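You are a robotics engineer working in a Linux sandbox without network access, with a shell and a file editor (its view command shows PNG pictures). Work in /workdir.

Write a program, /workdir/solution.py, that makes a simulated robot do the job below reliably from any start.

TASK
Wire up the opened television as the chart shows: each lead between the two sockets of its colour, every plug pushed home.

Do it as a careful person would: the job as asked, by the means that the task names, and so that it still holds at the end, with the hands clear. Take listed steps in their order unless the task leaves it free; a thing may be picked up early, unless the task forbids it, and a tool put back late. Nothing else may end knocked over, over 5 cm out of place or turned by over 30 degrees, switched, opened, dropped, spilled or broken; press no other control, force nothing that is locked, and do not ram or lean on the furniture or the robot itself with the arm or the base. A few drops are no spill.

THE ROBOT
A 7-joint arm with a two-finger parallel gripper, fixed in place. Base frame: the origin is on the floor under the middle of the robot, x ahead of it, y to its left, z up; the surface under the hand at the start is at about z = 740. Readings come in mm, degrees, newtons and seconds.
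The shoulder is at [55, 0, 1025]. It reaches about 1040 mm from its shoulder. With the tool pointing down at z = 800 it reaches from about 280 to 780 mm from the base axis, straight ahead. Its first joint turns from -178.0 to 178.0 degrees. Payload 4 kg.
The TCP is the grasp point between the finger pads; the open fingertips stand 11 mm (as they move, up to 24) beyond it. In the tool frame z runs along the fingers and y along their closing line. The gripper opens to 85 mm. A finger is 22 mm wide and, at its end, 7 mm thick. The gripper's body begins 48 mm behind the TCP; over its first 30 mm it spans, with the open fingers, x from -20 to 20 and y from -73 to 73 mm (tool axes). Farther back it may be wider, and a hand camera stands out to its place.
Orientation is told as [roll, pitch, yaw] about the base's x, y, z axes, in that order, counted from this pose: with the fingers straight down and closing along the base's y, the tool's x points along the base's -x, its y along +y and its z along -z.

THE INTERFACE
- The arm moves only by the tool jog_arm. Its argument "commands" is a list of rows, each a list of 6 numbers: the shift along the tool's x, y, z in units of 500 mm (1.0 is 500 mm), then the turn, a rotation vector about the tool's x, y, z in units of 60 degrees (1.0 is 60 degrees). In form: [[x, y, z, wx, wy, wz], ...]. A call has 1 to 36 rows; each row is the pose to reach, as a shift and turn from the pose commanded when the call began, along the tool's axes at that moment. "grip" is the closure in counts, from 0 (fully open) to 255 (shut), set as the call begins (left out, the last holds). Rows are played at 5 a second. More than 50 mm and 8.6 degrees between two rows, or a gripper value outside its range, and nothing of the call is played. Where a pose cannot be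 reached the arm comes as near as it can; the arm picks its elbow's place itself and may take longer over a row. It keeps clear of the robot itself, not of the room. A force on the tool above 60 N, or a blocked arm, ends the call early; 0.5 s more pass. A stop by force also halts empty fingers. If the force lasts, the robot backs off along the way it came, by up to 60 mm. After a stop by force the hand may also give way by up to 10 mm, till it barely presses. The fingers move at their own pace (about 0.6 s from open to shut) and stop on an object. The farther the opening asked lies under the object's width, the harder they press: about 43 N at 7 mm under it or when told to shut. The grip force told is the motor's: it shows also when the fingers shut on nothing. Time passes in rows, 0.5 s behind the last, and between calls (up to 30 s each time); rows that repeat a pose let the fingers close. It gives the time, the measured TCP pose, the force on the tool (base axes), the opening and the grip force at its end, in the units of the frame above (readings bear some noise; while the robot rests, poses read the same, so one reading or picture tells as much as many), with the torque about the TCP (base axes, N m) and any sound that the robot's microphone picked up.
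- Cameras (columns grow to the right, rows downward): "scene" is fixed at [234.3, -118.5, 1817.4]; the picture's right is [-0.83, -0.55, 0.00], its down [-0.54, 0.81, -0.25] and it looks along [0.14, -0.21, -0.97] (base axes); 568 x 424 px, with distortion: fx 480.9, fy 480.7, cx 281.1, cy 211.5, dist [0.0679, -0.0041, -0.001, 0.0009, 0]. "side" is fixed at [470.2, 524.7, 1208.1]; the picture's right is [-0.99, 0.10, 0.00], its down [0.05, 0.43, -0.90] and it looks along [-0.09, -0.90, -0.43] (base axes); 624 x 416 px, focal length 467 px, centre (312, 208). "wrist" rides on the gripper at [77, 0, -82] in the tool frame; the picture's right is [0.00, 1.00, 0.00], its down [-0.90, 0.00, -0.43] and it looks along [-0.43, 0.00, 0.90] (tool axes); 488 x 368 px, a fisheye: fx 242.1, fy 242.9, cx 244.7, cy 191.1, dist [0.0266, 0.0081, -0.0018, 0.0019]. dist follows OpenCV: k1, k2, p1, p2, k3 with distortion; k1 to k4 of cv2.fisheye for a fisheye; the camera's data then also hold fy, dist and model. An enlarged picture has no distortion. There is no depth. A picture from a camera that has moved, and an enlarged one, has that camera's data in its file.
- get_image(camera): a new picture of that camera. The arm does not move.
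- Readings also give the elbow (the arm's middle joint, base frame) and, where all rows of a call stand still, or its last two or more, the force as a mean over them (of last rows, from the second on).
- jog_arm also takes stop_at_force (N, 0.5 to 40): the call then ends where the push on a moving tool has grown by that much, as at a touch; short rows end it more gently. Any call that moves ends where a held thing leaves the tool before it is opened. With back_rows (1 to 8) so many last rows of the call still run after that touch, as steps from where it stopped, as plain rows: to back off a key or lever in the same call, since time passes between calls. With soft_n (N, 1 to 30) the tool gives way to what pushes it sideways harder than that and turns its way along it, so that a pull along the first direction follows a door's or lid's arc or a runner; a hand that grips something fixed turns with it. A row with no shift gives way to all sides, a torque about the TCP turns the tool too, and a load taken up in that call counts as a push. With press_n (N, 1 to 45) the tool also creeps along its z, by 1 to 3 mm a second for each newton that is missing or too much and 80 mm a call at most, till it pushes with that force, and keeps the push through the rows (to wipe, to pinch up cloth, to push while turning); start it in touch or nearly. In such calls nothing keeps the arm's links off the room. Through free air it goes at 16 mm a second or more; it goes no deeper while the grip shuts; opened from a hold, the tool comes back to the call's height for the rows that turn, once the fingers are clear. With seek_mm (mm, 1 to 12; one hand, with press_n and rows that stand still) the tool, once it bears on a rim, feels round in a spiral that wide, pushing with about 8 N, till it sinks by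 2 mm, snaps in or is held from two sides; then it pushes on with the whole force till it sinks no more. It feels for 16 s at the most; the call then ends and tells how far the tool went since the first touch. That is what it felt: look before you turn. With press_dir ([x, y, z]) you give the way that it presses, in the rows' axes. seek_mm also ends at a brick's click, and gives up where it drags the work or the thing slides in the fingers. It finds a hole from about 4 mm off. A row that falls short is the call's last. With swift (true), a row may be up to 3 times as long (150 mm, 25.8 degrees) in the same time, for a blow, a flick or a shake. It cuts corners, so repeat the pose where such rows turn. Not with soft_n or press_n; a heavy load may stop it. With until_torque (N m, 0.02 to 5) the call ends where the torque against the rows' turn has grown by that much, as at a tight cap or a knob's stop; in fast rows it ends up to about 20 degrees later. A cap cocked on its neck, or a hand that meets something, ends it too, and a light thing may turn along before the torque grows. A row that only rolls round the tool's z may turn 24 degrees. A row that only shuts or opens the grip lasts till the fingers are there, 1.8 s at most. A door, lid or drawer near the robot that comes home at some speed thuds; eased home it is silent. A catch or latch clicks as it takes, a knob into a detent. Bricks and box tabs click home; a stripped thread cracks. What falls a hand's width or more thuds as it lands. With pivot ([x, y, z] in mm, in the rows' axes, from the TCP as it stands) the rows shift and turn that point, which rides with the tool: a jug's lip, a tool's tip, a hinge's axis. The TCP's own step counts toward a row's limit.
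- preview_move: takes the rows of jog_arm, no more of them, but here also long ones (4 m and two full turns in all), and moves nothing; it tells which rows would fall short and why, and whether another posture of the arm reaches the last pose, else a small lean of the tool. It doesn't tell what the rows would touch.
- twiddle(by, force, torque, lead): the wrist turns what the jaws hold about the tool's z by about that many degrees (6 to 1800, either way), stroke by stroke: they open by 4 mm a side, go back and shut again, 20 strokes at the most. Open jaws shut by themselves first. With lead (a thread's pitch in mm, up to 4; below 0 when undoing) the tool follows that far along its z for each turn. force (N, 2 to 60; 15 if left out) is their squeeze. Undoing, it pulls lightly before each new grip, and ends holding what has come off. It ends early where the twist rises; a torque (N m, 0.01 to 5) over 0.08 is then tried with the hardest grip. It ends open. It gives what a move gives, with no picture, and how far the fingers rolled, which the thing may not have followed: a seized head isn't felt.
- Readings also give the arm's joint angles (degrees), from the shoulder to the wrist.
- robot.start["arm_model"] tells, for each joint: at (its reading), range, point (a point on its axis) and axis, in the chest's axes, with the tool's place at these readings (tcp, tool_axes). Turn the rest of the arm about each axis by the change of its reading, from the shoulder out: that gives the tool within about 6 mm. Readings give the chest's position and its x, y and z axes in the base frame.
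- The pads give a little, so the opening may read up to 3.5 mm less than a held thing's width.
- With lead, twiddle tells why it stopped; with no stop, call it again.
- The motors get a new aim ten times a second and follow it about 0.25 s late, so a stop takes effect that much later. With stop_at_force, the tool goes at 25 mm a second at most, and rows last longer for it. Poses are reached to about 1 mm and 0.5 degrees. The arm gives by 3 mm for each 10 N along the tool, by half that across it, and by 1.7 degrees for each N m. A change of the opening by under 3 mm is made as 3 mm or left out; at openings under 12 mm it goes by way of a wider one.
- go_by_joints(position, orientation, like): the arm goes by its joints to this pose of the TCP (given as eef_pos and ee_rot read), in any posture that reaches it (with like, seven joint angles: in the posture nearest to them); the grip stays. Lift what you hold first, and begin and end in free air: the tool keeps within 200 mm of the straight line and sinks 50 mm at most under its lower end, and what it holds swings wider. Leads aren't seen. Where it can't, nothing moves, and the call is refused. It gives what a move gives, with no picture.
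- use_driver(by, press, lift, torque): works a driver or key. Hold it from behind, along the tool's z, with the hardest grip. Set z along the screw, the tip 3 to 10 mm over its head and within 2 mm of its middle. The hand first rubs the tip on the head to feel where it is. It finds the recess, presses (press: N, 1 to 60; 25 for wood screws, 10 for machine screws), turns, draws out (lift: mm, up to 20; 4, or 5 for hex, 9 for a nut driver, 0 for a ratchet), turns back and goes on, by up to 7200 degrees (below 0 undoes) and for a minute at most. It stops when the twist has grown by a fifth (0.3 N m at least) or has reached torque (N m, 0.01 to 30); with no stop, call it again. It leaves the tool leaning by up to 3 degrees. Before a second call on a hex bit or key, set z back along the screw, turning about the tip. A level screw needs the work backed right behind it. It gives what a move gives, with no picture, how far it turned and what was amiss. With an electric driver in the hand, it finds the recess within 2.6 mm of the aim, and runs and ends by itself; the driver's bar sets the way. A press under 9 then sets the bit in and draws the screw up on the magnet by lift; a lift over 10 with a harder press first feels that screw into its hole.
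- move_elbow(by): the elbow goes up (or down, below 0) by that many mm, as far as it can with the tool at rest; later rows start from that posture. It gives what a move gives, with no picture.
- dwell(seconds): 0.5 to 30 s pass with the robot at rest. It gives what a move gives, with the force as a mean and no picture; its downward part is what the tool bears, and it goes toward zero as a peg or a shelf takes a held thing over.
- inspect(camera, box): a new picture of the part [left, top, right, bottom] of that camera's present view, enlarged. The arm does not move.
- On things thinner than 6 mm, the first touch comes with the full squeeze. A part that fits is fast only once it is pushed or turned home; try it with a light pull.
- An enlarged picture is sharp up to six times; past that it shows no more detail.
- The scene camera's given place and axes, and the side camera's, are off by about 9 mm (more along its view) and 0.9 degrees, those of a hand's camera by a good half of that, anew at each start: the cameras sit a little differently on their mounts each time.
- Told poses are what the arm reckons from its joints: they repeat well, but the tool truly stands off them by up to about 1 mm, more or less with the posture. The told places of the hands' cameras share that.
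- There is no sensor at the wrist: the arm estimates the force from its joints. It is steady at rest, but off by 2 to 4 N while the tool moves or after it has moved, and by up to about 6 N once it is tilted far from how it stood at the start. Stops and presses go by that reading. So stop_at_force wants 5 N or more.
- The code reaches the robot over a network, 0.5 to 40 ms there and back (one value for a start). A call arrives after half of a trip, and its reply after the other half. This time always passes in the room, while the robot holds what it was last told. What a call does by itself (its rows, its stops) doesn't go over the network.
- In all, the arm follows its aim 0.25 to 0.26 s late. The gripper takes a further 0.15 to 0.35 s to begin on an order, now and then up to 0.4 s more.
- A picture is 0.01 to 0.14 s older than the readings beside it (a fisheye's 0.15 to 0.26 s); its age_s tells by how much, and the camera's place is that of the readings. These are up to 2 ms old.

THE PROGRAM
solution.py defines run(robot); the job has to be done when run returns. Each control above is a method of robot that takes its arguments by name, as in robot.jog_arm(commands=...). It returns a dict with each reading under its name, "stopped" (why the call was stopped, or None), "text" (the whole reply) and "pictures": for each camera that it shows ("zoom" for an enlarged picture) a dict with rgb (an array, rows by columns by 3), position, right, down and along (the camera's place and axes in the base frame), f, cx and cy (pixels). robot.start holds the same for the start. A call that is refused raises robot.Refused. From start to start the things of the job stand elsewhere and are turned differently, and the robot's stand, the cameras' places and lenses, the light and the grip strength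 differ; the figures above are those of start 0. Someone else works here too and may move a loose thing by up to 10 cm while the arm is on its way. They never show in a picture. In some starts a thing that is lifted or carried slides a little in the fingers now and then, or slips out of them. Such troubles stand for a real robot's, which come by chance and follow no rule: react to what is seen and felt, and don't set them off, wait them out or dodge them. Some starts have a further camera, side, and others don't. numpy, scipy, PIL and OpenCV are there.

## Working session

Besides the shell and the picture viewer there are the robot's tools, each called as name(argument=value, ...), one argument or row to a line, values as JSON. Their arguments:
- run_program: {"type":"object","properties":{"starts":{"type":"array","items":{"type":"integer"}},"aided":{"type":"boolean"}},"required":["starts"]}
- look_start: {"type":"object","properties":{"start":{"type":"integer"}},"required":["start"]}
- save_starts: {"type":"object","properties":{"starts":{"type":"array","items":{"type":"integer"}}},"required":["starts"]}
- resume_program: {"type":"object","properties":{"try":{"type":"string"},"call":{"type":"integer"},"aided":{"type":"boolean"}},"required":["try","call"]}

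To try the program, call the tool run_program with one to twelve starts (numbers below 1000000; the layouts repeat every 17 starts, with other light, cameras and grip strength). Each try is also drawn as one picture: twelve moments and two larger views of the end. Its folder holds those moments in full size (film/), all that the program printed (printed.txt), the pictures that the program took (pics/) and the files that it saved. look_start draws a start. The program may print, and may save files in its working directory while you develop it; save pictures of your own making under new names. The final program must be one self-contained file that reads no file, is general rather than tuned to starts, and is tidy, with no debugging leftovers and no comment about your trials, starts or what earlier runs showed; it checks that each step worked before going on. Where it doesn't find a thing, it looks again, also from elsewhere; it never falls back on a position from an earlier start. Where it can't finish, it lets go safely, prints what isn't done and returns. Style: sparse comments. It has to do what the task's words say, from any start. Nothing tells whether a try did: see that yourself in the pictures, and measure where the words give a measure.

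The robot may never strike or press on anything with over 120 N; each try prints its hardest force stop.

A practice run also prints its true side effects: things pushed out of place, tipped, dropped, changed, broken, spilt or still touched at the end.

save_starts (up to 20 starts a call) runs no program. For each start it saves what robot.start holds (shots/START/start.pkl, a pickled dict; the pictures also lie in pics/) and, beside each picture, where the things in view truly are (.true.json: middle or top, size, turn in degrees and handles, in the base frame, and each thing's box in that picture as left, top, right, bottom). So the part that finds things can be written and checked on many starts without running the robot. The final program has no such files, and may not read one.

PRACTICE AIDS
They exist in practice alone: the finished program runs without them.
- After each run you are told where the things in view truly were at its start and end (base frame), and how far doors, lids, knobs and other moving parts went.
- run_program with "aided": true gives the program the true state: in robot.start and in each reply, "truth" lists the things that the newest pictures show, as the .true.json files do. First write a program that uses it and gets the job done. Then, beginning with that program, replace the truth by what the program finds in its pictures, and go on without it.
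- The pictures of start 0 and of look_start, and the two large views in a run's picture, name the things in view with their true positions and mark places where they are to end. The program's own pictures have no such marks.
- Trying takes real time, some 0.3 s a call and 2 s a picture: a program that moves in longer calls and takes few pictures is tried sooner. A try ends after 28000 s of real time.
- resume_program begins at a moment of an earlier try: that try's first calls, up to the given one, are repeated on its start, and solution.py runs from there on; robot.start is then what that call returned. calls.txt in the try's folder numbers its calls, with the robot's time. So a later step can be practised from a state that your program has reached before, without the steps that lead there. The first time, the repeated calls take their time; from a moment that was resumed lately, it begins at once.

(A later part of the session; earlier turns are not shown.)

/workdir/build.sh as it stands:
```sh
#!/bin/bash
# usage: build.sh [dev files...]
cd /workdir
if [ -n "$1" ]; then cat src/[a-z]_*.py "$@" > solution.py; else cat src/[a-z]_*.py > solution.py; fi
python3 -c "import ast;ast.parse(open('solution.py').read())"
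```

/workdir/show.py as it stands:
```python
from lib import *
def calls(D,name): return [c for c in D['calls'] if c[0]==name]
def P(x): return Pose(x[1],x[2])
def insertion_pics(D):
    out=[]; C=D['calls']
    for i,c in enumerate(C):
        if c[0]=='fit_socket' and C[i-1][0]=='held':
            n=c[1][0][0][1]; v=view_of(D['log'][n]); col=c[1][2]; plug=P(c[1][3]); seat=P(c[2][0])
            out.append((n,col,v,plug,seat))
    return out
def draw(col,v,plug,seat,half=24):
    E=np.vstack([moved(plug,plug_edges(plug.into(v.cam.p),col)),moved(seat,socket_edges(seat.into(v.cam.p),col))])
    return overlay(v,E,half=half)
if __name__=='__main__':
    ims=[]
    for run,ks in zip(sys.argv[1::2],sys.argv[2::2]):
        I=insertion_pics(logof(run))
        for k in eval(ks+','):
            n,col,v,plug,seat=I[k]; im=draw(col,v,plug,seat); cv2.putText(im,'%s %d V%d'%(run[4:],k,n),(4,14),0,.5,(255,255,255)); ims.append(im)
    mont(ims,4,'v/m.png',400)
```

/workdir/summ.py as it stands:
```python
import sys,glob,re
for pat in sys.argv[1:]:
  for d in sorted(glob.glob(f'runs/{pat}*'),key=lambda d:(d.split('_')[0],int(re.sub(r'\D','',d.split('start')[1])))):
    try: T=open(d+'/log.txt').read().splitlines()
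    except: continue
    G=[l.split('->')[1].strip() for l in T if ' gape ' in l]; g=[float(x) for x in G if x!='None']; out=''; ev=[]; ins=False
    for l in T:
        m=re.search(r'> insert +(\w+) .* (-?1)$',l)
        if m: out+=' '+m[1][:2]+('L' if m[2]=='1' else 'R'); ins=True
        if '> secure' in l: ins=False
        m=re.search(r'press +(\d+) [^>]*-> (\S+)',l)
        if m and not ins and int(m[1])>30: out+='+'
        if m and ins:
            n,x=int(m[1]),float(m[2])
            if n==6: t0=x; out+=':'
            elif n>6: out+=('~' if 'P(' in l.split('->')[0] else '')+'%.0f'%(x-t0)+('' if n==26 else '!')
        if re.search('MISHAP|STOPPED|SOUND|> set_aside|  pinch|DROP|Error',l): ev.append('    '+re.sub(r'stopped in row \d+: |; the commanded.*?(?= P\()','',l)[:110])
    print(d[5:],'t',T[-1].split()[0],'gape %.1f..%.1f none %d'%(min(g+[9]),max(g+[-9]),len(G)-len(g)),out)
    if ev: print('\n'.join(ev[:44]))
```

```bash
cd /workdir && cat src/e_arm.py src/f_setup.py src/g_plan.py
```

```text
class Mishap(Exception):
    """A step did not work."""


class Arm:
    """Moves the hand without winding up the wrist, and takes pictures with it."""

    def __init__(self, robot):
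        self.robot, self.fix = robot, np.zeros(6)
        self.read(robot.start)
        self.lens = robot.start['pictures']['wrist']
        self.mount = self.pose.inverse() * View(self.lens).told
        model = robot.start['arm_model']
        point = np.array(model['point']) + robot.start['chest position']
        self.shoulder = np.r_[point[0, :2], point[1, 2]]
        upper = np.linalg.norm(np.cross(point[3] - point[1], model['axis'][1]))
        lower = np.linalg.norm(np.cross(point[5] - point[3], model['axis'][3]))
        folded = np.radians(np.abs(model['range'][3]).max())
        self.span = np.hypot(upper + lower * np.cos(folded), lower * np.sin(folded)) + 3, upper + lower - 8
        self.wrist = np.linalg.norm(np.subtract(model['point'][5], model['tcp']))

    def read(self, reply):
        roll, pitch, yaw = reply['ee_rot']
        self.pose = Pose(reply['eef_pos'], turn(yaw, pitch, roll))
        self.gap, self.force = reply['finger_gap'], np.array(reply['force'], float)
        self.joints, self.stopped = np.array(reply['joint angles']), reply['stopped']
        return reply

    def bearing(self, p):
        return np.degrees(np.arctan2(*(p - self.shoulder)[1::-1]))

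    def twist(self, pose):
        """About what the last joint reads at this pose."""
        return wrap(pose.angles()[0] - self.bearing(pose.out([0, 0, self.wrist])) - 180)

    def excess(self, pose, margin=0.0):
        """How far the wrist would be beyond the arm's stretch; below 0, inside its fold."""
        distance = np.linalg.norm(pose.out([0, 0, self.wrist]) - self.shoulder)
        return distance - np.clip(distance, self.span[0] + margin, self.span[1] - margin)

    def leaned(self, pose):
        """The pose, with the hand leaning as far as its place requires."""
        axis = turn(self.bearing(pose.p)) @ [0, -0.5 * np.sign(self.excess(pose)), 0]
        for _ in range(80):
            if not self.excess(pose):
                break
            pose = Pose(pose.p, Rotation.from_rotvec(axis, degrees=True).as_matrix() @ pose.R)
        return pose

    def drawn_in(self, pose):
        """The pose, shifted into the arm's reach."""
        step = turn(self.bearing(pose.p)) @ [-4 * np.sign(self.excess(pose, 10)), 0, 0]
        for _ in range(120):
            if not self.excess(pose, 10):
                break
            pose = Pose(pose.p + step, pose.R)
        return pose

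    def path(self, a, b, speed):
        """Poses from a to b, one for each row; long ways go round the robot's column."""
        ends = []
        for pose in (a, b):
            out, (yaw, pitch, roll) = pose.p - self.shoulder, pose.angles()
            twist = wrap(yaw - self.bearing(pose.p) - 180)
            ends.append([self.bearing(pose.p), np.hypot(*out[:2]), pose.p[2], twist, pitch, roll])
        ends = np.array(ends)
        if np.linalg.norm((a.inverse() * b).swing()) < 20:
            ends[1, 3] = ends[0, 3] + wrap(ends[1, 3] - ends[0, 3])
        elif abs(ends[0, 3] - self.joints[6]) > 270 and a is self.pose:
            ends[0, 3] += 360 * np.sign(self.joints[6])
        change = ends[1] - ends[0]
        straight = np.linalg.norm(b.p - a.p) < 160
        length = np.linalg.norm(b.p - a.p) if straight else np.linalg.norm(
            [np.radians(change[0]) * ends[:, 1].max(), change[1], change[2]])
        swing = np.linalg.norm([change[0] + change[3], change[4], change[5]])
        count = max(1, int(np.ceil(max(length / speed, swing / min(7.5, 2 + speed / 5)))))
        poses = []
        for t in np.arange(1, count + 1) / count:
            bearing, radius, z, twist, pitch, roll = ends[0] + t * change
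            p = np.r_[self.shoulder[:2], z] + turn(bearing) @ [radius, 0, 0]
            poses.append(Pose(a.p + t * (b.p - a.p) if straight else p, turn(bearing + twist + 180, pitch, roll)))
        return poses

    def play(self, poses, **options):
        """Runs through the poses in as few calls as possible; True if nothing stopped the hand."""
        poses = list(poses)
        while poses:
            rows, last = [], self.pose
            while poses and len(rows) < 36:
                pose, gap = poses[0], last.inverse() * poses[0]
                excess = max(np.linalg.norm(gap.p) / 49, np.linalg.norm(gap.swing()) / 8.4)
                if excess > 1:
                    pose = last.nudge(np.r_[gap.p, gap.swing()] / np.ceil(excess))
                step = self.pose.inverse() * pose
                if np.linalg.norm(step.swing()) > 170:
                    break
                rows.append([float(v) for v in np.r_[FLIP @ step.p / 500, FLIP @ step.swing() / 60]])
                last = pose
                if excess <= 1:
                    poses.pop(0)
            self.read(self.robot.jog_arm(commands=rows, **options))
            options.pop('grip', None)
            if self.stopped or not self.near(last, 8, 5):
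                return False
        return True

    def near(self, pose, mm, degrees):
        gap = self.pose.inverse() * pose
        return np.linalg.norm(gap.p) < mm and np.linalg.norm(gap.swing()) < degrees

    def move(self, *goals, speed=45, rest=0, opening=None, **options):
        poses, last = [], self.pose
        for goal in goals:
            poses += [self.leaned(p) for p in self.path(last, goal, speed)]
            last = goal
        if opening is not None:
            options['grip'] = self.counts(opening)
        return self.play(poses + poses[-1:] * rest, **options)

    def travel(self, goal, height, speed=45, **options):
        """Up to at least that height, across and down."""
        goals = [goal]
        if np.linalg.norm((goal.p - self.pose.p)[:2]) > 120 or not self.near(Pose(self.pose.p, goal.R), 1, 25):
            goals = [p.lift(height - p.p[2]) for p in (self.pose, goal) if p.p[2] < height - 5] + goals
        if not self.move(*goals, speed=speed, **options):
            self.move(self.pose.lift(max(height - self.pose.p[2], 20)))
            self.unwind(goal.lift(max(height - goal.p[2], 0)))
            if not self.move(goal, speed=speed, **options):
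                raise Mishap('the hand cannot get to %s' % np.round(goal.p))

    def unwind(self, goal):
        """Goes to a pose in free air with the elbow up."""
        goal = self.leaned(goal)
        like = [self.bearing(goal.p), 25, 0, 95, 0, 60, float(np.clip(self.twist(goal), -170, 170))]
        try:
            self.read(self.robot.go_by_joints(position=goal.p.tolist(), orientation=goal.angles()[::-1].tolist(),
                                              like=[float(v) for v in like]))
        except self.robot.Refused:
            pass

    def raise_elbow(self):
        if abs(self.joints[2]) > 20:
            try:
                self.read(self.robot.move_elbow(by=250))
            except self.robot.Refused:
                pass

    def hold_still(self, rows, **options):
        return self.read(self.robot.jog_arm(commands=[[0.0] * 6] * rows, **options))

    @staticmethod
    def counts(opening):
        return int(np.clip(round(3 * (85.2 - opening)), 0, 255))

    def grip(self, opening):
        self.hold_still(1, grip=self.counts(opening))

    def look(self, point, radius):
        """An enlarged picture of what lies within that radius of a point."""
        lens = View(self.lens)
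        lens.cam = (self.pose * self.mount).nudge(self.fix)
        sight = np.asarray(point, float) - lens.cam.p
        rim = [point + s * radius * unit(axis - sight * (axis @ sight) / (sight @ sight))
               for axis in lens.cam.R.T[:2] for s in (-1, 1)]
        uv, size = lens.project(np.array(rim)), np.array(lens.rgb.shape[1::-1])
        low = np.clip(uv.min(0), 0, size - 30)
        high = np.clip(uv.max(0), low + 30, size)
        reply = self.robot.inspect(camera='wrist', box=[int(v) for v in np.r_[low, high]])
        self.picture = dict(reply['pictures']['zoom'], position=self.pose.out(self.mount.p))
        return View(self.picture, self.fix, self.pose, self.gap)


def vantage(point, yaw, distance, slant, pitch=0.0, aside=0.0):
    """A pose of the hand whose camera sees the point from that distance, `slant` degrees off the vertical."""
    R = turn(yaw, pitch)
    sight = turn(yaw, 90 - slant) @ [1, 0, 0]
    return Pose(point - distance * sight - R @ (CAMERA - [0, aside, 0]), R)


def find_television(arm):
    """Finds the television, and on it the hand camera's mounting error."""
    score, tv = match_television(View(arm.robot.start['pictures']['scene']), Pose([300, 0, 777]), 800, 10,
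                                 np.arange(-180, 180, 6))
    arm.move(arm.pose.lift(max(1, 1080 - arm.pose.p[2])))
    places = [tv] + [Pose(turn(bearing) @ [480, 0, 0] + 777 * UP, turn(bearing)) for bearing in (0, -45, -90, 45, 90)]
    for place in places:
        arm.unwind(arm.drawn_in(Pose(place.out([-20, 0, 290]), place.R @ turn(180))))
        arm.hold_still(1)
        score, tv = match_television(arm.look(place.p, 300), place, 250, 8, np.arange(-180, 180, 5))
        if score > 0.45:
            break
    else:
        raise Mishap('the television was not found')
    for _ in range(3):
        yaw, pictures = tv.angles()[0], []
        for y, bearing, distance, slant, pitch, radius in (
                (0, 180, 370, 10, 0, 230), (150, 180, 270, 20, 0, 120), (-150, 180, 270, 20, 0, 120),
                (-130, 270, 270, 20, 20, 140), (-115, 270, 240, 50, -18, 135), (-150, 180, 270, 5, 15, 120),
                (130, 90, 270, 20, 20, 140), (115, 90, 240, 50, -18, 135)):
            point = tv.out([0, y, 0])
            arm.travel(arm.drawn_in(vantage(point, yaw + bearing, distance, slant, pitch)), tv.p[2] + 120, rest=2)
            arm.look(point, radius)
            pictures.append(arm.picture)
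        found = calibrate(pictures, tv)
        if found is None:
            continue
        arm.fix, tv.p[2] = found
        views = [View(picture, arm.fix) for picture in pictures]
        tv = match_television(views[0], tv, 30, 3, np.arange(-6, 6.1, 1))[1]
        if read_rows(views[0], tv):
            tv, agreement = fit_mouths(views, tv)
            if agreement > 0.3:
                return tv
    raise Mishap('the sockets were not found')


NO_BUMPS = np.zeros((0, 4))


class Lead:
    """A lead as one picture shows it: a loose plug first, then the other one if the cord leads to it."""

    def __init__(self, view, colour, found, anchors):
        self.view, self.colour, self.cord, self.covered = view, colour, np.zeros((0, 3)), 0.0
        best, self.plugs = found[0][0], [found[0][1]]
        pairs = [(end, (np.inf, anchor)) for end in found[:4] for anchor in anchors]
        for (score_a, a), (score_b, b) in pairs or itertools.combinations(found[:4], 2):
            if 45 < np.linalg.norm(a.p - b.p) < SPAN + 20:
                cord = trace_cord(view, colour, a, b)
                score = min(score_a, score_b) + ridge(view, colour, cord[None]).mean() - 0.4
                if score > best:
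                    best, self.plugs, self.cord = score, [a, b], cord
        self.clarity = best
        if len(self.cord):
            line = np.vstack([self.cord, (self.cord[1:] + self.cord[:-1]) / 2]
                             + [plug.out(np.linspace([BACK + 2, 0, 5], [TIP - 3, 0, 5], 20)) for plug in self.plugs])
            shares = {c: sample(view.share(c), view.project(line)[None])[0] for c in WIDTH}
            own = shares.pop(colour)
            self.covered = min(ramp(np.max(list(shares.values()), 0) - own, 0.2, 0.7).sum() / 3, 1.0)

    def behind(self, plug):
        """Points along the cord from this plug on."""
        if len(self.cord):
            return self.cord[::1 if plug is self.plugs[0] else -1][:56]
        return tail(self.view, self.colour, plug, 54)[1]

    def length_to(self, plug, point):
        """How much of the lead lies between a point of the cord and this plug; seen from above it may look less."""
        seen = np.linalg.norm((plug.p - point)[:2])
        if not len(self.cord):
            return seen
        cord = self.cord[::-1 if plug is self.plugs[0] else 1, :2]
        rest = np.vstack([cord[:np.linalg.norm(cord - point[:2], axis=1).argmin():5], point[:2]])
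        return max(seen, SPAN + BACK - RELIEF[2] - np.linalg.norm(np.diff(rest, axis=0), axis=1).sum())

    def bumps(self):
        """Rows of x, y, radius and top that cover the lead."""
        rows = [np.c_[self.cord[:, :2], np.full(len(self.cord), CORD + 1.5), self.cord[:, 2] + CORD]]
        for plug in self.plugs:
            half = WIDTH[self.colour] / 2 - 2
            X = grid(plug.shift(x=-2), 14, half, half / 2).reshape(-1, 3)
            rows.append(np.c_[X[:, :2], np.full(len(X), 4.0), X[:, 2] + HALF_HEIGHT])
        return np.vstack(rows)


def hand_points(opening):
    """Points on the underside of the fingers and of their links."""
    outs = (-1, 2, 5, 8, 11, 13, 15, 17, 20, 23, 26, 31, 37, 43, 50, 60)
    profile = zip(outs, np.interp(outs, (8, 11, 13, 26, 37, 50, 60), (0, 4, 8, 38, 40, 62, 85)))
    return np.array([[x, side * (opening / 2 + out), up - FINGERTIP] for out, up in profile for side in (-1, 1)
                     for x in np.linspace(-FINGER_HALF_WIDTH, FINGER_HALF_WIDTH, 7)])


def intrusion(tv, X, home, bumps=NO_BUMPS):
    """How far these points must rise to be clear of the table, the television and the leads."""
    q, boxes = tv.into(X), list(PARTS)
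    for side, colour in SOCKETS:
        x, solids = socket_pose(side, colour).p[0], [(SOCKET_WALL, SOCKET_DEPTH, SOCKET_TOP)]
        if (side, colour) in home:
            solids.append((0, BACK - SHOULDER, MOUTH_Z + HALF_HEIGHT))
        for wall, depth, top in solids:
            half = WIDTH[colour] / 2 + wall
            boxes.append((x - half, x + half, *sorted((side * FACE, side * (FACE + depth))), top))
    x0, x1, y0, y1, top = np.array(boxes, float).T[:, :, None]
    over = (q[:, 0] > x0 - 1) & (q[:, 0] < x1 + 1) & (q[:, 1] > y0 - 1) & (q[:, 1] < y1 + 1)
    depth = (np.where(over, top, TABLE) - q[:, 2]).max()
    bumps = bumps[np.linalg.norm(bumps[:, :2] - X[:, :2].mean(0), axis=1) < 60]
    over = np.linalg.norm(bumps[:, None, :2] - X[:, :2], axis=-1) < bumps[:, 2:3]
    return np.where(over, bumps[:, 3:] - X[:, 2], -np.inf).max(initial=depth + 1.2)


Grasp = collections.namedtuple('Grasp', 'cost hand opening')


def plan_grasp(arm, tv, colour, plug, bumps, home):
    """The cheapest way to take a plug by its sides."""
    yaw, pitch, roll = plug.angles()
    options = []
    for tilt, room, ahead in itertools.product((0, -8, 8, -16, 16, -24, 24), (12, 8, 5), (7.5, 6, 9.5)):
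        R = turn(yaw, np.clip(pitch, -20, 30), np.clip(roll, -25, 25) + tilt)
        R = arm.leaned(Pose(plug.p, R).shift(-ahead, 0, DEPTH)).R
        hand, opening = Pose(plug.p, R).shift(-ahead, 0, DEPTH), WIDTH[colour] + room
        points = np.vstack([hand_points(opening), hand_points(opening - room / 2 - 1)[:14]])
        rise = max(intrusion(tv, hand.out(points), home, bumps), 0)
        hand = hand.shift(z=rise / R[2, 2])
        skew = abs((hand.inverse() * plug).angles()[2])
        x, y, _ = tv.into(hand.p)
        cost = (rise + 3 * max(rise - 7, 0) + 0.3 * skew + 0.012 * (12 - room) ** 2 + 0.03 * (12 - room)
                + 0.3 * abs(ahead - 7.5) + 6 * (rise > 4.2) + 4 * abs(arm.excess(hand, -4))
                + 0.15 * np.degrees(np.arccos(min(R[2, 2], 1.0))) + 20 * (x > 130 and abs(y) < 310)
                + 2 * ramp(abs(arm.twist(hand)), 100, 160) + 50 * (abs(arm.twist(hand)) > 168))
        options.append(Grasp(cost, hand, opening))
    return min(options, key=lambda option: option.cost)


def plan_pinch(arm, tv, lead, plug, home, failed, opening=15):
    """The cheapest way to take a cord behind its plug, with the fingertips just clear of what is under it."""
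    view, line, options = lead.view, lead.behind(plug), []
    others = np.max([view.share(c) for c in WIDTH if c != lead.colour], 0)
    for k in range(5, len(line) - 2):
        ahead = line[k - 2] - line[k + 2]
        place = Pose(line[k], turn(np.degrees(np.arctan2(ahead[1], ahead[0]))))
        hand = arm.leaned(place.lift(FINGERTIP))
        rise = intrusion(tv, hand.out(hand_points(opening)), home)
        slack = rise - intrusion(tv, line[max(k - 5, 0):k + 6], home)
        crowd = sum(sample(others, view.project(grid(place, 14, opening / 2 + out, 1.5))).mean() for out in (0, 7))
        clarity = ridge(view, lead.colour, line[None, k - 2:k + 3])[0]
        # A cord that is far from the height it was traced at is not quite where it seems to be.
        parallax = max(abs(intrusion(tv, line[k:k + 1], home)) - 14, 0)
        cost = (0.7 * max(slack, 0) + 60 * crowd + 0.15 * k - 8 * clarity + 2 * parallax
                + 50 * (abs(arm.twist(hand)) > 168) + 12 * sum(np.linalg.norm((p - hand.p)[:2]) < 12 for p in failed))
        options.append(Grasp(cost, hand.lift(rise), opening))
    return min(options, key=lambda option: option.cost)


def arc():
    """Where a held plug is, (towards the other plug, up), while the other one keeps its place on the ground."""
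    angles = np.radians(np.linspace(0, 62, 9))
    radius = SPAN + TIP - 24 * (angles / angles[-1]) ** 2
    return np.c_[SPAN + TIP - radius * np.cos(angles), radius * np.sin(angles)]
```

run_program(
  starts=[22,23,27,31],
)

```text
start 22: the program ran to its end; ended at 1030 s after 654 calls; force stops 0; side effects: none; picture: runs/034_start22/film.png
truly, at the start (base frame, mm): red lead middle [437.0, -133.0, 743.0]; red plug middle [346.0, -70.0, 746.0], turned 55.0 degrees; red plug middle [527.0, -197.0, 746.0], turned -125.0 degrees; green lead middle [554.0, -142.0, 743.0]; green plug middle [479.0, -61.0, 746.0], turned 44.0 degrees; green plug middle [630.0, -222.0, 746.0], turned -134.0 degrees; orange lead middle [501.0, -111.0, 745.0]; orange plug middle [401.0, -63.0, 746.0], turned 60.0 degrees; orange plug middle [605.0, -144.0, 747.0], turned -100.0 degrees; purple lead middle [651.0, -60.0, 743.0]; purple plug middle [581.0, 26.0, 746.0], turned 39.0 degrees; purple plug middle [720.0, -146.0, 746.0], turned -141.0 degrees; yellow lead middle [59.0, -584.0, 743.0]; yellow plug middle [30.0, -477.0, 746.0], turned 15.0 degrees; yellow plug middle [88.0, -691.0, 746.0], turned -165.0 degrees; blue lead middle [105.0, -642.0, 745.0]
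truly, at the end (base frame, mm): red lead middle [437.0, -133.0, 743.0]; red plug middle [346.0, -70.0, 746.0], turned 55.0 degrees; red plug middle [527.0, -197.0, 746.0], turned -125.0 degrees; green lead middle [217.0, -289.0, 777.0]; green plug middle [292.0, -237.0, 784.0], turned -44.0 degrees; green plug middle [140.0, -335.0, 784.0], turned 136.0 degrees; orange lead middle [353.0, -419.0, 788.0]; orange plug middle [301.0, -496.0, 784.0], turned 135.0 degrees; orange plug middle [399.0, -345.0, 785.0], turned -46.0 degrees; purple lead middle [651.0, -60.0, 743.0]; purple plug middle [581.0, 26.0, 746.0], turned 39.0 degrees; purple plug middle [720.0, -146.0, 746.0], turned -141.0 degrees; yellow lead middle [59.0, -584.0, 743.0]; yellow plug middle [30.0, -477.0, 746.0], turned 15.0 degrees; yellow plug middle [88.0, -691.0, 746.0], turned -165.0 degrees; blue lead middle [333.0, -400.0, 794.0]

start 23: the program ran to its end; ended at 768 s after 507 calls; force stops 0; side effects: none; picture: runs/034_start23/film.png
truly, at the start (base frame, mm): red lead middle [490.0, 303.0, 743.0]; red plug middle [399.0, 366.0, 747.0], turned 57.0 degrees; red plug middle [581.0, 242.0, 746.0], turned -121.0 degrees; green lead middle [483.0, 314.0, 745.0]; green plug middle [375.0, 288.0, 747.0], turned 103.0 degrees; green plug middle [590.0, 340.0, 747.0], turned -77.0 degrees; orange lead middle [415.0, 376.0, 743.0]; orange plug middle [304.0, 377.0, 746.0], turned 89.0 degrees; orange plug middle [525.0, 373.0, 746.0], turned -91.0 degrees; purple lead middle [399.0, 436.0, 743.0]; purple plug middle [291.0, 462.0, 746.0], turned 76.0 degrees; purple plug middle [506.0, 410.0, 746.0], turned -104.0 degrees; yellow lead middle [447.0, -259.0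, 743.0]; yellow plug middle [339.0, -282.0, 746.0], turned 102.0 degrees; yellow plug middle [555.0, -238.0, 746.0], turned -79.0 degrees; blue lead middle [419.0, -354.0, 743.0]
truly, at the end (base frame, mm): red lead middle [490.0, 303.0, 743.0]; red plug middle [398.0, 366.0, 746.0], turned 57.0 degrees; red plug middle [581.0, 242.0, 746.0], turned -121.0 degrees; green lead middle [290.0, 0.0, 777.0]; green plug middle [324.0, 88.0, 784.0], turned 0.0 degrees; green plug middle [286.0, -88.0, 785.0], turned -179.0 degrees; orange lead middle [509.0, 9.0, 788.0]; orange plug middle [514.0, -88.0, 784.0], turned 180.0 degrees; orange plug middle [476.0, 88.0, 784.0], turned 1.0 degrees; purple lead middle [399.0, 436.0, 743.0]; purple plug middle [291.0, 462.0, 746.0], turned 76.0 degrees; purple plug middle [506.0, 410.0, 746.0], turned -104.0 degrees; yellow lead middle [447.0, -259.0, 743.0]; yellow plug middle [339.0, -282.0, 746.0], turned 102.0 degrees; yellow plug middle [555.0, -238.0, 746.0], turned -79.0 degrees; blue lead middle [478.0, 2.0, 792.0]

start 27: the program ran to its end; ended at 1988 s after 1223 calls; force stops 0; side effects: none; picture: runs/034_start27/film.png
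truly, at the start (base frame, mm): red lead middle [651.0, -177.0, 743.0]; red plug middle [564.0, -110.0, 746.0], turned 52.0 degrees; red plug middle [738.0, -246.0, 746.0], turned -128.0 degrees; green lead middle [616.0, -94.0, 743.0]; green plug middle [547.0, -8.0, 746.0], turned 39.0 degrees; green plug middle [685.0, -180.0, 746.0], turned -141.0 degrees; orange lead middle [662.0, -60.0, 743.0]; orange plug middle [597.0, 30.0, 746.0], turned 35.0 degrees; orange plug middle [725.0, -150.0, 746.0], turned -145.0 degrees; purple lead middle [736.0, 6.0, 743.0]; purple plug middle [703.0, 112.0, 746.0], turned 17.0 degrees; purple plug middle [768.0, -100.0, 746.0], turned -163.0 degrees; yellow lead middle [186.0, -532.0, 743.0]; yellow plug middle [97.0, -465.0, 746.0], turned 53.0 degrees; yellow plug middle [273.0, -599.0, 746.0], turned -127.0 degrees; blue lead middle [260.0, -552.0, 743.0]
truly, at the end (base frame, mm): red lead middle [651.0, -177.0, 743.0]; red plug middle [564.0, -110.0, 746.0], turned 52.0 degrees; red plug middle [738.0, -246.0, 746.0], turned -128.0 degrees; green lead middle [331.0, -262.0, 777.0]; green plug middle [398.0, -202.0, 785.0], turned -45.0 degrees; green plug middle [246.0, -300.0, 784.0], turned 134.0 degrees; orange lead middle [485.0, -432.0, 768.0]; orange plug middle [408.0, -461.0, 784.0], turned 135.0 degrees; orange plug middle [558.0, -484.0, 747.0], turned -142.0 degrees; purple lead middle [736.0, 6.0, 743.0]; purple plug middle [703.0, 112.0, 746.0], turned 17.0 degrees; purple plug middle [768.0, -100.0, 746.0], turned -163.0 degrees; yellow lead middle [186.0, -532.0, 743.0]; yellow plug middle [97.0, -465.0, 746.0], turned 53.0 degrees; yellow plug middle [273.0, -599.0, 746.0], turned -127.0 degrees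; blue lead middle [441.0, -365.0, 782.0]

start 31: the program ran to its end; ended at 850 s after 548 calls; force stops 0; side effects: none; picture: runs/034_start31/film.png
truly, at the start (base frame, mm): red lead middle [448.0, 283.0, 746.0]; red plug middle [340.0, 304.0, 747.0], turned 77.0 degrees; red plug middle [558.0, 269.0, 747.0], turned -94.0 degrees; green lead middle [391.0, 299.0, 743.0]; green plug middle [290.0, 256.0, 746.0], turned 112.0 degrees; green plug middle [493.0, 343.0, 746.0], turned -66.0 degrees; orange lead middle [485.0, 302.0, 743.0]; orange plug middle [382.0, 261.0, 746.0], turned 107.0 degrees; orange plug middle [582.0, 355.0, 746.0], turned -58.0 degrees; purple lead middle [561.0, 471.0, 743.0]; purple plug middle [451.0, 456.0, 746.0], turned 98.0 degrees; purple plug middle [670.0, 485.0, 746.0], turned -82.0 degrees; yellow lead middle [492.0, -293.0, 743.0]; yellow plug middle [393.0, -243.0, 746.0], turned 63.0 degrees; yellow plug middle [590.0, -344.0, 746.0], turned -117.0 degrees; blue lead middle [393.0, -368.0, 743.0]
truly, at the end (base frame, mm): red lead middle [501.0, 299.0, 751.0]; red plug middle [438.0, 388.0, 746.0], turned 37.0 degrees; red plug middle [559.0, 211.0, 782.0], turned -152.0 degrees; green lead middle [373.0, -3.0, 784.0]; green plug middle [374.0, 88.0, 784.0], turned 1.0 degrees; green plug middle [336.0, -88.0, 785.0], turned 179.0 degrees; orange lead middle [532.0, -6.0, 794.0]; orange plug middle [564.0, -88.0, 784.0], turned 180.0 degrees; orange plug middle [526.0, 88.0, 785.0], turned -1.0 degrees; purple lead middle [561.0, 471.0, 743.0]; purple plug middle [451.0, 456.0, 746.0], turned 98.0 degrees; purple plug middle [670.0, 485.0, 746.0], turned -82.0 degrees; yellow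 lead middle [492.0, -293.0, 743.0]; yellow plug middle [393.0, -243.0, 746.0], turned 63.0 degrees; yellow plug middle [590.0, -344.0, 746.0], turned -117.0 degrees; blue lead middle [520.0, 3.0, 793.0]
```

```bash
cd /workdir && python3 summ.py 034 | cut -c1-150 | grep -v '  pinch' | awk '{print}' | head -120
```

```text
034_start22 t 1029 gape -0.4..1.3 none 0  orR:7 orL:6 grL:6 grR:6 blL:6 blR:6 whL:6 whR:6+
      109 #69 DROP rim orange 170 118
      114 #75 MISHAP measure the orange plug is not where it was seen gap 27.9
      149 #95 MISHAP measure the orange plug is not where it was seen gap 27.6
      184 #115 MISHAP measure the orange plug is not where it was seen gap 27.9
      221 #136 MISHAP measure the orange plug is not where it was seen gap 27.6
      240 #148 MISHAP measure the orange plug is not where it was seen gap 27.2
      264 #161 MISHAP measure the orange plug is not where it was seen gap 27.6
      302 #184 MISHAP measure the orange plug is not where it was seen gap 27.6
      324 #196 MISHAP take there is no room for the fingers beside the orange plug gap 27.2
      364 #219 MISHAP measure the orange plug is not where it was seen gap 27.6
      479 #294 DROP rim green -159 -110
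      484 #300 MISHAP measure the green plug is not where it was seen gap 24.8
      616 #384 DROP rim blue 164 -119
      620 #390 MISHAP measure the blue plug is not where it was seen gap 32.0
      654 #410 MISHAP measure the blue plug is not where it was seen gap 32.0
      689 #430 MISHAP measure the blue plug is not where it was seen gap 31.6
      724 #451 MISHAP measure the blue plug is not where it was seen gap 31.6
      744 #463 MISHAP take there is no room for the fingers beside the blue plug gap 31.6
      769 #473 STOPPED the force on the tool changed by as much as was asked P(337.70 -482.10 799.30|-108.2 -0.1 -
      784 #486 MISHAP measure the blue plug is not where it was seen gap 32.0
      897 #561 DROP rim white -162 -121
      902 #567 MISHAP measure the white plug is not where it was seen gap 24.8
      936 #588 MISHAP measure the white plug is not where it was seen gap 24.8
034_start23 t 767 gape -0.5..0.5 none 1  orR:6 orL:6 grL:6 grR:6 blL:0~0:6 blR:6 whL:6 whR:6 orR:7
      110 #67 DROP rim orange 150 123
      114 #73 MISHAP measure the orange plug is not where it was seen gap 27.5
      242 #155 DROP rim green -162 -109
      247 #161 MISHAP measure the green plug is not where it was seen gap 24.9
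      390 #253 DROP rim blue 150 -123
      394 #259 MISHAP measure the blue plug is not where it was seen gap 31.7
      414 #268 MISHAP pinch the fingers did not close on the blue cord gap 0.0
      438 #280 MISHAP pinch the fingers did not close on the blue cord gap 0.0
      461 #290 STOPPED the force on the tool changed by as much as was asked P(524.20 -53.20 805.20|-69.7 0.2 0.3)
      463 #292 MISHAP pinch the fingers did not close on the blue cord gap 0.0
      500 #315 MISHAP measure the blue plug is not where it was seen gap 31.9
      629 #399 DROP rim white -156 -122
      633 #405 MISHAP measure the white plug is not where it was seen gap 24.9
      696 #451 MISHAP secure the orange plug is not home gap 19.6
      703 #459 MISHAP measure the orange plug is not where it was seen gap 26.8
034_start27 t 1987 gape -0.5..1.1 none 0  orR:6+ grL:6 grR:6 whL:6+ blL:1~8 blR:7++
      107 #69 DROP rim orange 155 122
      112 #75 MISHAP measure the orange plug is not where it was seen gap 27.9
      146 #95 MISHAP measure the orange plug is not where it was seen gap 27.9
      180 #115 MISHAP measure the orange plug is not where it was seen gap 27.6
      215 #135 MISHAP measure the orange plug is not where it was seen gap 27.3
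      233 #147 MISHAP measure the orange plug is not where it was seen gap 27.9
      254 #160 MISHAP measure the orange plug is not where it was seen gap 27.9
      274 #169 STOPPED the force on the tool changed by as much as was asked P(504.40 -356.00 799.40|65.0 -0.1 -0.
      276 #171 MISHAP pinch the fingers did not close on the orange cord gap 0.0
      312 #193 MISHAP measure the orange plug is not where it was seen gap 27.3
      350 #212 MISHAP pinch the fingers did not close on the orange cord gap 0.0
      374 #225 MISHAP locate the free end of the orange lead is not to be seen gap 84.9
      383 #233 MISHAP measure the orange plug is not where it was seen gap 27.3
      405 #244 MISHAP locate the free end of the orange lead is not to be seen gap 84.9
      414 #252 MISHAP measure the orange plug is not where it was seen gap 27.9
      435 #263 MISHAP locate the free end of the orange lead is not to be seen gap 84.9
      506 #311 DROP rim green -163 -108
      511 #317 MISHAP measure the green plug is not where it was seen gap 24.8
      636 #400 DROP rim white -165 -120
      640 #406 MISHAP measure the white plug is not where it was seen gap 24.8
      673 #426 MISHAP measure the white plug is not where it was seen gap 24.8
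      706 #446 MISHAP take the white plug lies on its side gap 24.5
      728 #456 STOPPED the force on the tool changed by as much as was asked P(248.90 -267.50 798.70|-128.7 -0.3 0
      730 #458 MISHAP pinch the fingers did not close on the white cord gap 0.0
      752 #468 STOPPED the force on the tool changed by as much as was asked P(254.80 -256.10 798.00|-133.6 0.1 0.
      754 #470 MISHAP pinch the fingers did not close on the white cord gap 0.0
      774 #480 STOPPED the force on the tool changed by as much as was asked P(265.20 -249.00 797.90|-149.2 0.1 0.
      777 #482 MISHAP pinch the fingers did not close on the white cord gap 0.0
      812 #504 MISHAP measure the white plug is not where it was seen gap 24.8
      846 #525 MISHAP measure the white plug is not where it was seen gap 25.1
      878 #542 STOPPED the force on the tool changed by as much as was asked P(272.40 -236.90 797.90|-159.0 0.1 0.
      881 #544 MISHAP pinch the fingers did not close on the white cord gap 0.0
      900 #553 STOPPED the force on the tool changed by as much as was asked P(285.70 -222.80 797.70|-172.7 0.1 0.
      902 #555 MISHAP pinch the fingers did not close on the white cord gap 0.0
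      925 #567 MISHAP locate the free end of the white lead is not to be seen gap 85.2
034_start31 t 849 gape -0.6..1.9 none 0  orR:7 orL:7 grL:6 grR:6 whL:6 whR:6 blL:3~7 blR:7+
      105 #67 DROP rim orange 168 118
      110 #73 MISHAP measure the orange plug is not where it was seen gap 27.6
      146 #93 MISHAP measure the orange plug is not where it was seen gap 27.6
      180 #113 MISHAP measure the orange plug is not where it was seen gap 27.3
      216 #134 MISHAP measure the orange plug is not where it was seen gap 27.6
      252 #155 MISHAP measure the orange plug is not where it was seen gap 27.6
      371 #230 DROP rim green -159 -110
      376 #236 MISHAP measure the green plug is not where it was seen gap 24.7
      395 #245 MISHAP pinch the fingers did not close on the green cord gap 0.0
      530 #331 DROP rim white -149 -124
      534 #337 MISHAP measure the white plug is not where it was seen gap 24.7
      660 #420 DROP rim blue 172 -117
      664 #426 MISHAP measure the blue plug is not where it was seen gap 31.7
      698 #447 MISHAP measure the blue plug is not where it was seen gap 32.0
      733 #468 MISHAP measure the blue plug is not where it was seen gap 32.0
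      752 #480 MISHAP take there is no room for the fingers beside the blue plug gap 31.7
      775 #490 STOPPED the force on the tool changed by as much as was asked P(576.90 -51.50 797.20|-66.6 0.0 0.0)
```

```bash
cd /workdir && cp solution.py /tmp/dev_rim_solution.py && ./build.sh && cat last.py inside.py && sed -n 1,200p runs/034_start27/log.txt | awk '$1>100 && $1<440' | cut -c1-200 | head -90
```

```text
from show import *
ims=[]
for a in sys.argv[2:]:
    run,ns=a.split(':'); D=logof(run)
    for n in eval(ns+','):
        im=view_of(D['log'][n]).rgb[...,::-1].copy(); im=cv2.resize(im,(int(sys.argv[1]),int(sys.argv[1])*im.shape[0]//im.shape[1]),interpolation=cv2.INTER_AREA); cv2.putText(im,'%s V%d'%(run[4:],n%len(D['log'])),(4,14),0,.5,(0,255,255)); ims.append(im)
mont(ims,min(len(ims),max(2,1500//int(sys.argv[1]))),'v/m.png')
from show import *
def inside_views(run):
    D=logof(run); tv=Pose(*D['tv'])
    ns=[i for i,l in enumerate(D['log']) if np.linalg.norm(l['point']-tv.out([0,0,8]))<1]
    return D,tv,ns
if __name__=='__main__':
  ims=[]
  for a in sys.argv[1:]:
    run,col,ks=a.split(':'); D,tv,ns=inside_views(run); print(ns)
    for k in eval(ks+','):
        v=view_of(D['log'][ns[k]]); v.discount(view_of(D['log'][ns[0]]),tv)
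        uv=v.project(grid(tv,175,240,0.96))[::-1,::-1]
        im=sample(v.rgb,uv)[...,::-1].copy(); cv2.putText(im,'%s V%d'%(run[4:],ns[k]),(4,14),0,.5,(0,255,255))
        ims+=[im,cv2.cvtColor((255*sample(v.share(col),uv)).astype(np.uint8),cv2.COLOR_GRAY2BGR)]
  rows=[np.hstack(ims[i:i+2]) for i in range(0,len(ims),2)]
  cv2.imwrite('v/m.png',np.vstack(rows))
  101 #64    take -> P(7.90 -0.00 -18.85|0.0 -0.0 0.0) F[-1.8 -0.7 -2. ] gap 16.1 P(555.10 -306.50 813.80|46.9 4.0 3.2) j3 39
  101 #65    fit_held -> [P(7.67 -0.10 -19.04|0.0 3.3 -0.0), 0.83] 
  101 #65    held  orange P(7.90 -0.00 -18.85|0.0 -0.0 0.0) -> P(7.67 -0.10 -19.04|0.0 3.3 -0.0) 
  101 #65 > bring  orange P(7.67 -0.10 -19.04|0.0 3.3 -0.0) 1 40 P(584.43 -341.43 806.09|26.9 0.0 0.0) P(584.42 -341.43 788.09|26.9 0.0 0.0)
  107 #69 DROP rim orange 155 122
  107 #69 > finish  orange
  107 #69 > measure  orange P(559.88 -301.38 793.09|44.9 0.0 0.0) 20
  112 #75 MISHAP measure the orange plug is not where it was seen gap 27.9
  112 #75 > secure  -1 orange
  120 #78    fit_joint -> -0.34 
  120 #78    gape  -1 orange -> -0.34 
  120 #78 > locate  1 orange
  120 #78 > survey  [[0, 0], [200, 235], 8] [orange]
  124 #80    survey -> [L(orange cov0.0 cl1.97 [[590.0, -338.0], [407.0, -461.0]])] 
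  124 #80    locate -> L(orange cov0.0 cl1.97 [[590.0, -338.0], [407.0, -461.0]]) 
  124 #80 > take_by_cord  L(orange cov0.0 cl1.97 [[590.0, -338.0], [407.0, -461.0]]) P(590.02 -337.84 764.80|28.0 0.0 0.0) 1
  124 #80 > pinch  L(orange cov0.0 cl1.97 [[590.0, -338.0], [407.0, -461.0]]) P(590.02 -337.84 764.80|28.0 0.0 0.0)
  124 #80    plan_pinch -> G(0.3 P(490.05 -389.32 795.30|23.4 0.0 0.0) o15) 
  133 #84    pinch -> P(112.57 0.00 -22.00|0.0 0.0 0.0) F[-1.3 -0.2 -2.3] gap 3.1 P(490.00 -389.50 795.30|23.4 -0.3 0.0) j3 30
  133 #84 > lay_over  orange P(112.57 0.00 -22.00|0.0 0.0 0.0) 1 0
  133 #84 > bring  orange P(112.57 0.00 -22.00|0.0 0.0 0.0) 1 51.10 P(546.75 -314.49 827.19|44.9 0.0 0.0) P(554.92 -306.33 801.09|44.9 0.0 0.0)
  141 #89 > finish  orange
  141 #89 > measure  orange P(559.88 -301.38 793.09|44.9 0.0 0.0) 20
  146 #95 MISHAP measure the orange plug is not where it was seen gap 27.9
  146 #95 > secure  -1 orange
  154 #98    fit_joint -> 0.26 
  154 #98    gape  -1 orange -> 0.26 
  154 #98 > locate  1 orange
  154 #98 > survey  [[0, 0], [200, 235], 8] [orange]
  158 #100    survey -> [L(orange cov0.0 cl1.79 [[590.0, -355.0], [407.0, -461.0]])] 
  158 #100    locate -> L(orange cov0.0 cl1.79 [[590.0, -355.0], [407.0, -461.0]]) 
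  158 #100 > take_by_cord  L(orange cov0.0 cl1.79 [[590.0, -355.0], [407.0, -461.0]]) P(590.07 -355.34 751.60|21.0 0.0 0.0) 1
  158 #100 > pinch  L(orange cov0.0 cl1.79 [[590.0, -355.0], [407.0, -461.0]]) P(590.07 -355.34 751.60|21.0 0.0 0.0)
  158 #100    plan_pinch -> G(-0.8 P(495.00 -391.78 795.30|21.3 0.0 0.0) o15) 
  167 #104    pinch -> P(107.33 0.00 -22.00|0.0 0.0 0.0) F[-1.3  0.3 -0.3] gap 2.5 P(495.20 -390.80 794.30|21.1 -0.2 0.2) j3 19
  167 #104 > lay_over  orange P(107.33 0.00 -22.00|0.0 0.0 0.0) 1 0
  167 #104 > bring  orange P(107.33 0.00 -22.00|0.0 0.0 0.0) 1 53.67 P(545.84 -315.39 829.77|44.9 0.0 0.0) P(554.92 -306.33 801.09|44.9 0.0 0.0)
  175 #109 > finish  orange
  175 #109 > measure  orange P(559.88 -301.38 793.09|44.9 0.0 0.0) 20
  180 #115 MISHAP measure the orange plug is not where it was seen gap 27.6
  180 #115 > secure  -1 orange
  188 #118    fit_joint -> 0.47 
  188 #118    gape  -1 orange -> 0.47 
  188 #118 > locate  1 orange
  188 #118 > survey  [[0, 0], [200, 235], 8] [orange]
  192 #120    survey -> [L(orange cov0.0 cl1.72 [[583.0, -365.0], [407.0, -461.0]])] 
  192 #120    locate -> L(orange cov0.0 cl1.72 [[583.0, -365.0], [407.0, -461.0]]) 
  192 #120 > take_by_cord  L(orange cov0.0 cl1.72 [[583.0, -365.0], [407.0, -461.0]]) P(583.09 -364.50 751.60|14.0 0.0 0.0) 1
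  192 #120 > pinch  L(orange cov0.0 cl1.72 [[583.0, -365.0], [407.0, -461.0]]) P(583.09 -364.50 751.60|14.0 0.0 0.0)
  192 #120    plan_pinch -> G(-1.3 P(497.06 -388.90 795.29|19.8 0.0 0.0) o15) 
  202 #124    pinch -> P(104.83 0.00 -22.00|0.0 0.0 0.0) F[-1.2  0.4  0.1] gap 1.9 P(497.30 -389.50 794.20|19.7 -0.1 -0.2) j3 9
  202 #124 > lay_over  orange P(104.83 0.00 -22.00|0.0 0.0 0.0) 1 0
  202 #124 > bring  orange P(104.83 0.00 -22.00|0.0 0.0 0.0) 1 54.90 P(545.40 -315.83 830.99|44.9 0.0 0.0) P(554.92 -306.33 801.09|44.9 0.0 0.0)
  210 #129 > finish  orange
  210 #129 > measure  orange P(559.88 -301.38 793.09|44.9 0.0 0.0) 20
  215 #135 MISHAP measure the orange plug is not where it was seen gap 27.3
  215 #135 > secure  -1 orange
  223 #138    fit_joint -> 0.89 
  223 #138    gape  -1 orange -> 0.89 
  223 #138 > locate  1 orange
  223 #138 > survey  [[0, 0], [200, 235], 8] [orange]
  228 #141    survey -> [L(orange cov0.0 cl1.19 [[516.0, -329.0], [407.0, -461.0]])] 
  228 #141    locate -> L(orange cov0.0 cl1.19 [[516.0, -329.0], [407.0, -461.0]]) 
  228 #141 > measure  orange P(516.36 -328.85 784.10|95.0 0.0 0.0) 20
  233 #147 MISHAP measure the orange plug is not where it was seen gap 27.9
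  233 #147 PRINT Trying again: the orange plug is not where it was seen
  233 #147 > put_down 
  238 #149 > finish  orange
  238 #149 > secure  -1 orange
  242 #151    fit_joint -> -0.04 
  242 #151    gape  -1 orange -> -0.04 
  242 #151 > locate  1 orange
  242 #151 > survey  [[0, 0], [200, 235], 8] [orange]
  248 #154    survey -> [L(orange cov0.0 cl1.08 [[516.0, -329.0], [407.0, -461.0]])] 
  248 #154    locate -> L(orange cov0.0 cl1.08 [[516.0, -329.0], [407.0, -461.0]]) 
  248 #154 > measure  orange P(516.36 -328.85 784.10|95.0 0.0 0.0) 20
  254 #160 MISHAP measure the orange plug is not where it was seen gap 27.9
  254 #160 PRINT Trying again: the orange plug is not where it was seen
  254 #160 > put_down 
  258 #162 > finish  orange
  258 #162 > secure  -1 orange
  262 #164    fit_joint -> 0.75 
  262 #164    gape  -1 orange -> 0.75 
  262 #164 > locate  1 orange
  262 #164 > survey  [[0, 0], [200, 235], 8] [orange]
  267 #167    survey -> [L(orange cov0.0 cl0.99 [[516.0, -329.0], [407.0, -461.0]])] 
  267 #167    locate -> L(orange cov0.0 cl0.99 [[516.0, -329.0], [407.0, -461.0]]) 
  267 #167 > take_by_cord  L(orange cov0.0 cl0.99 [[516.0, -329.0], [407.0, -461.0]]) P(516.36 -328.85 784.10|95.0 0.0 0.0) 1
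  267 #167 > pinch  L(orange cov0.0 cl0.99 [[516.0, -329.0], [407.0, -461.0]]) P(516.36 -328.85 784.10|95.0 0.0 0.0)
  267 #167    plan_pinch -> G(-2.7 P(503.73 -355.18 795.29|64.9 0.0 0.0) o15) 
```

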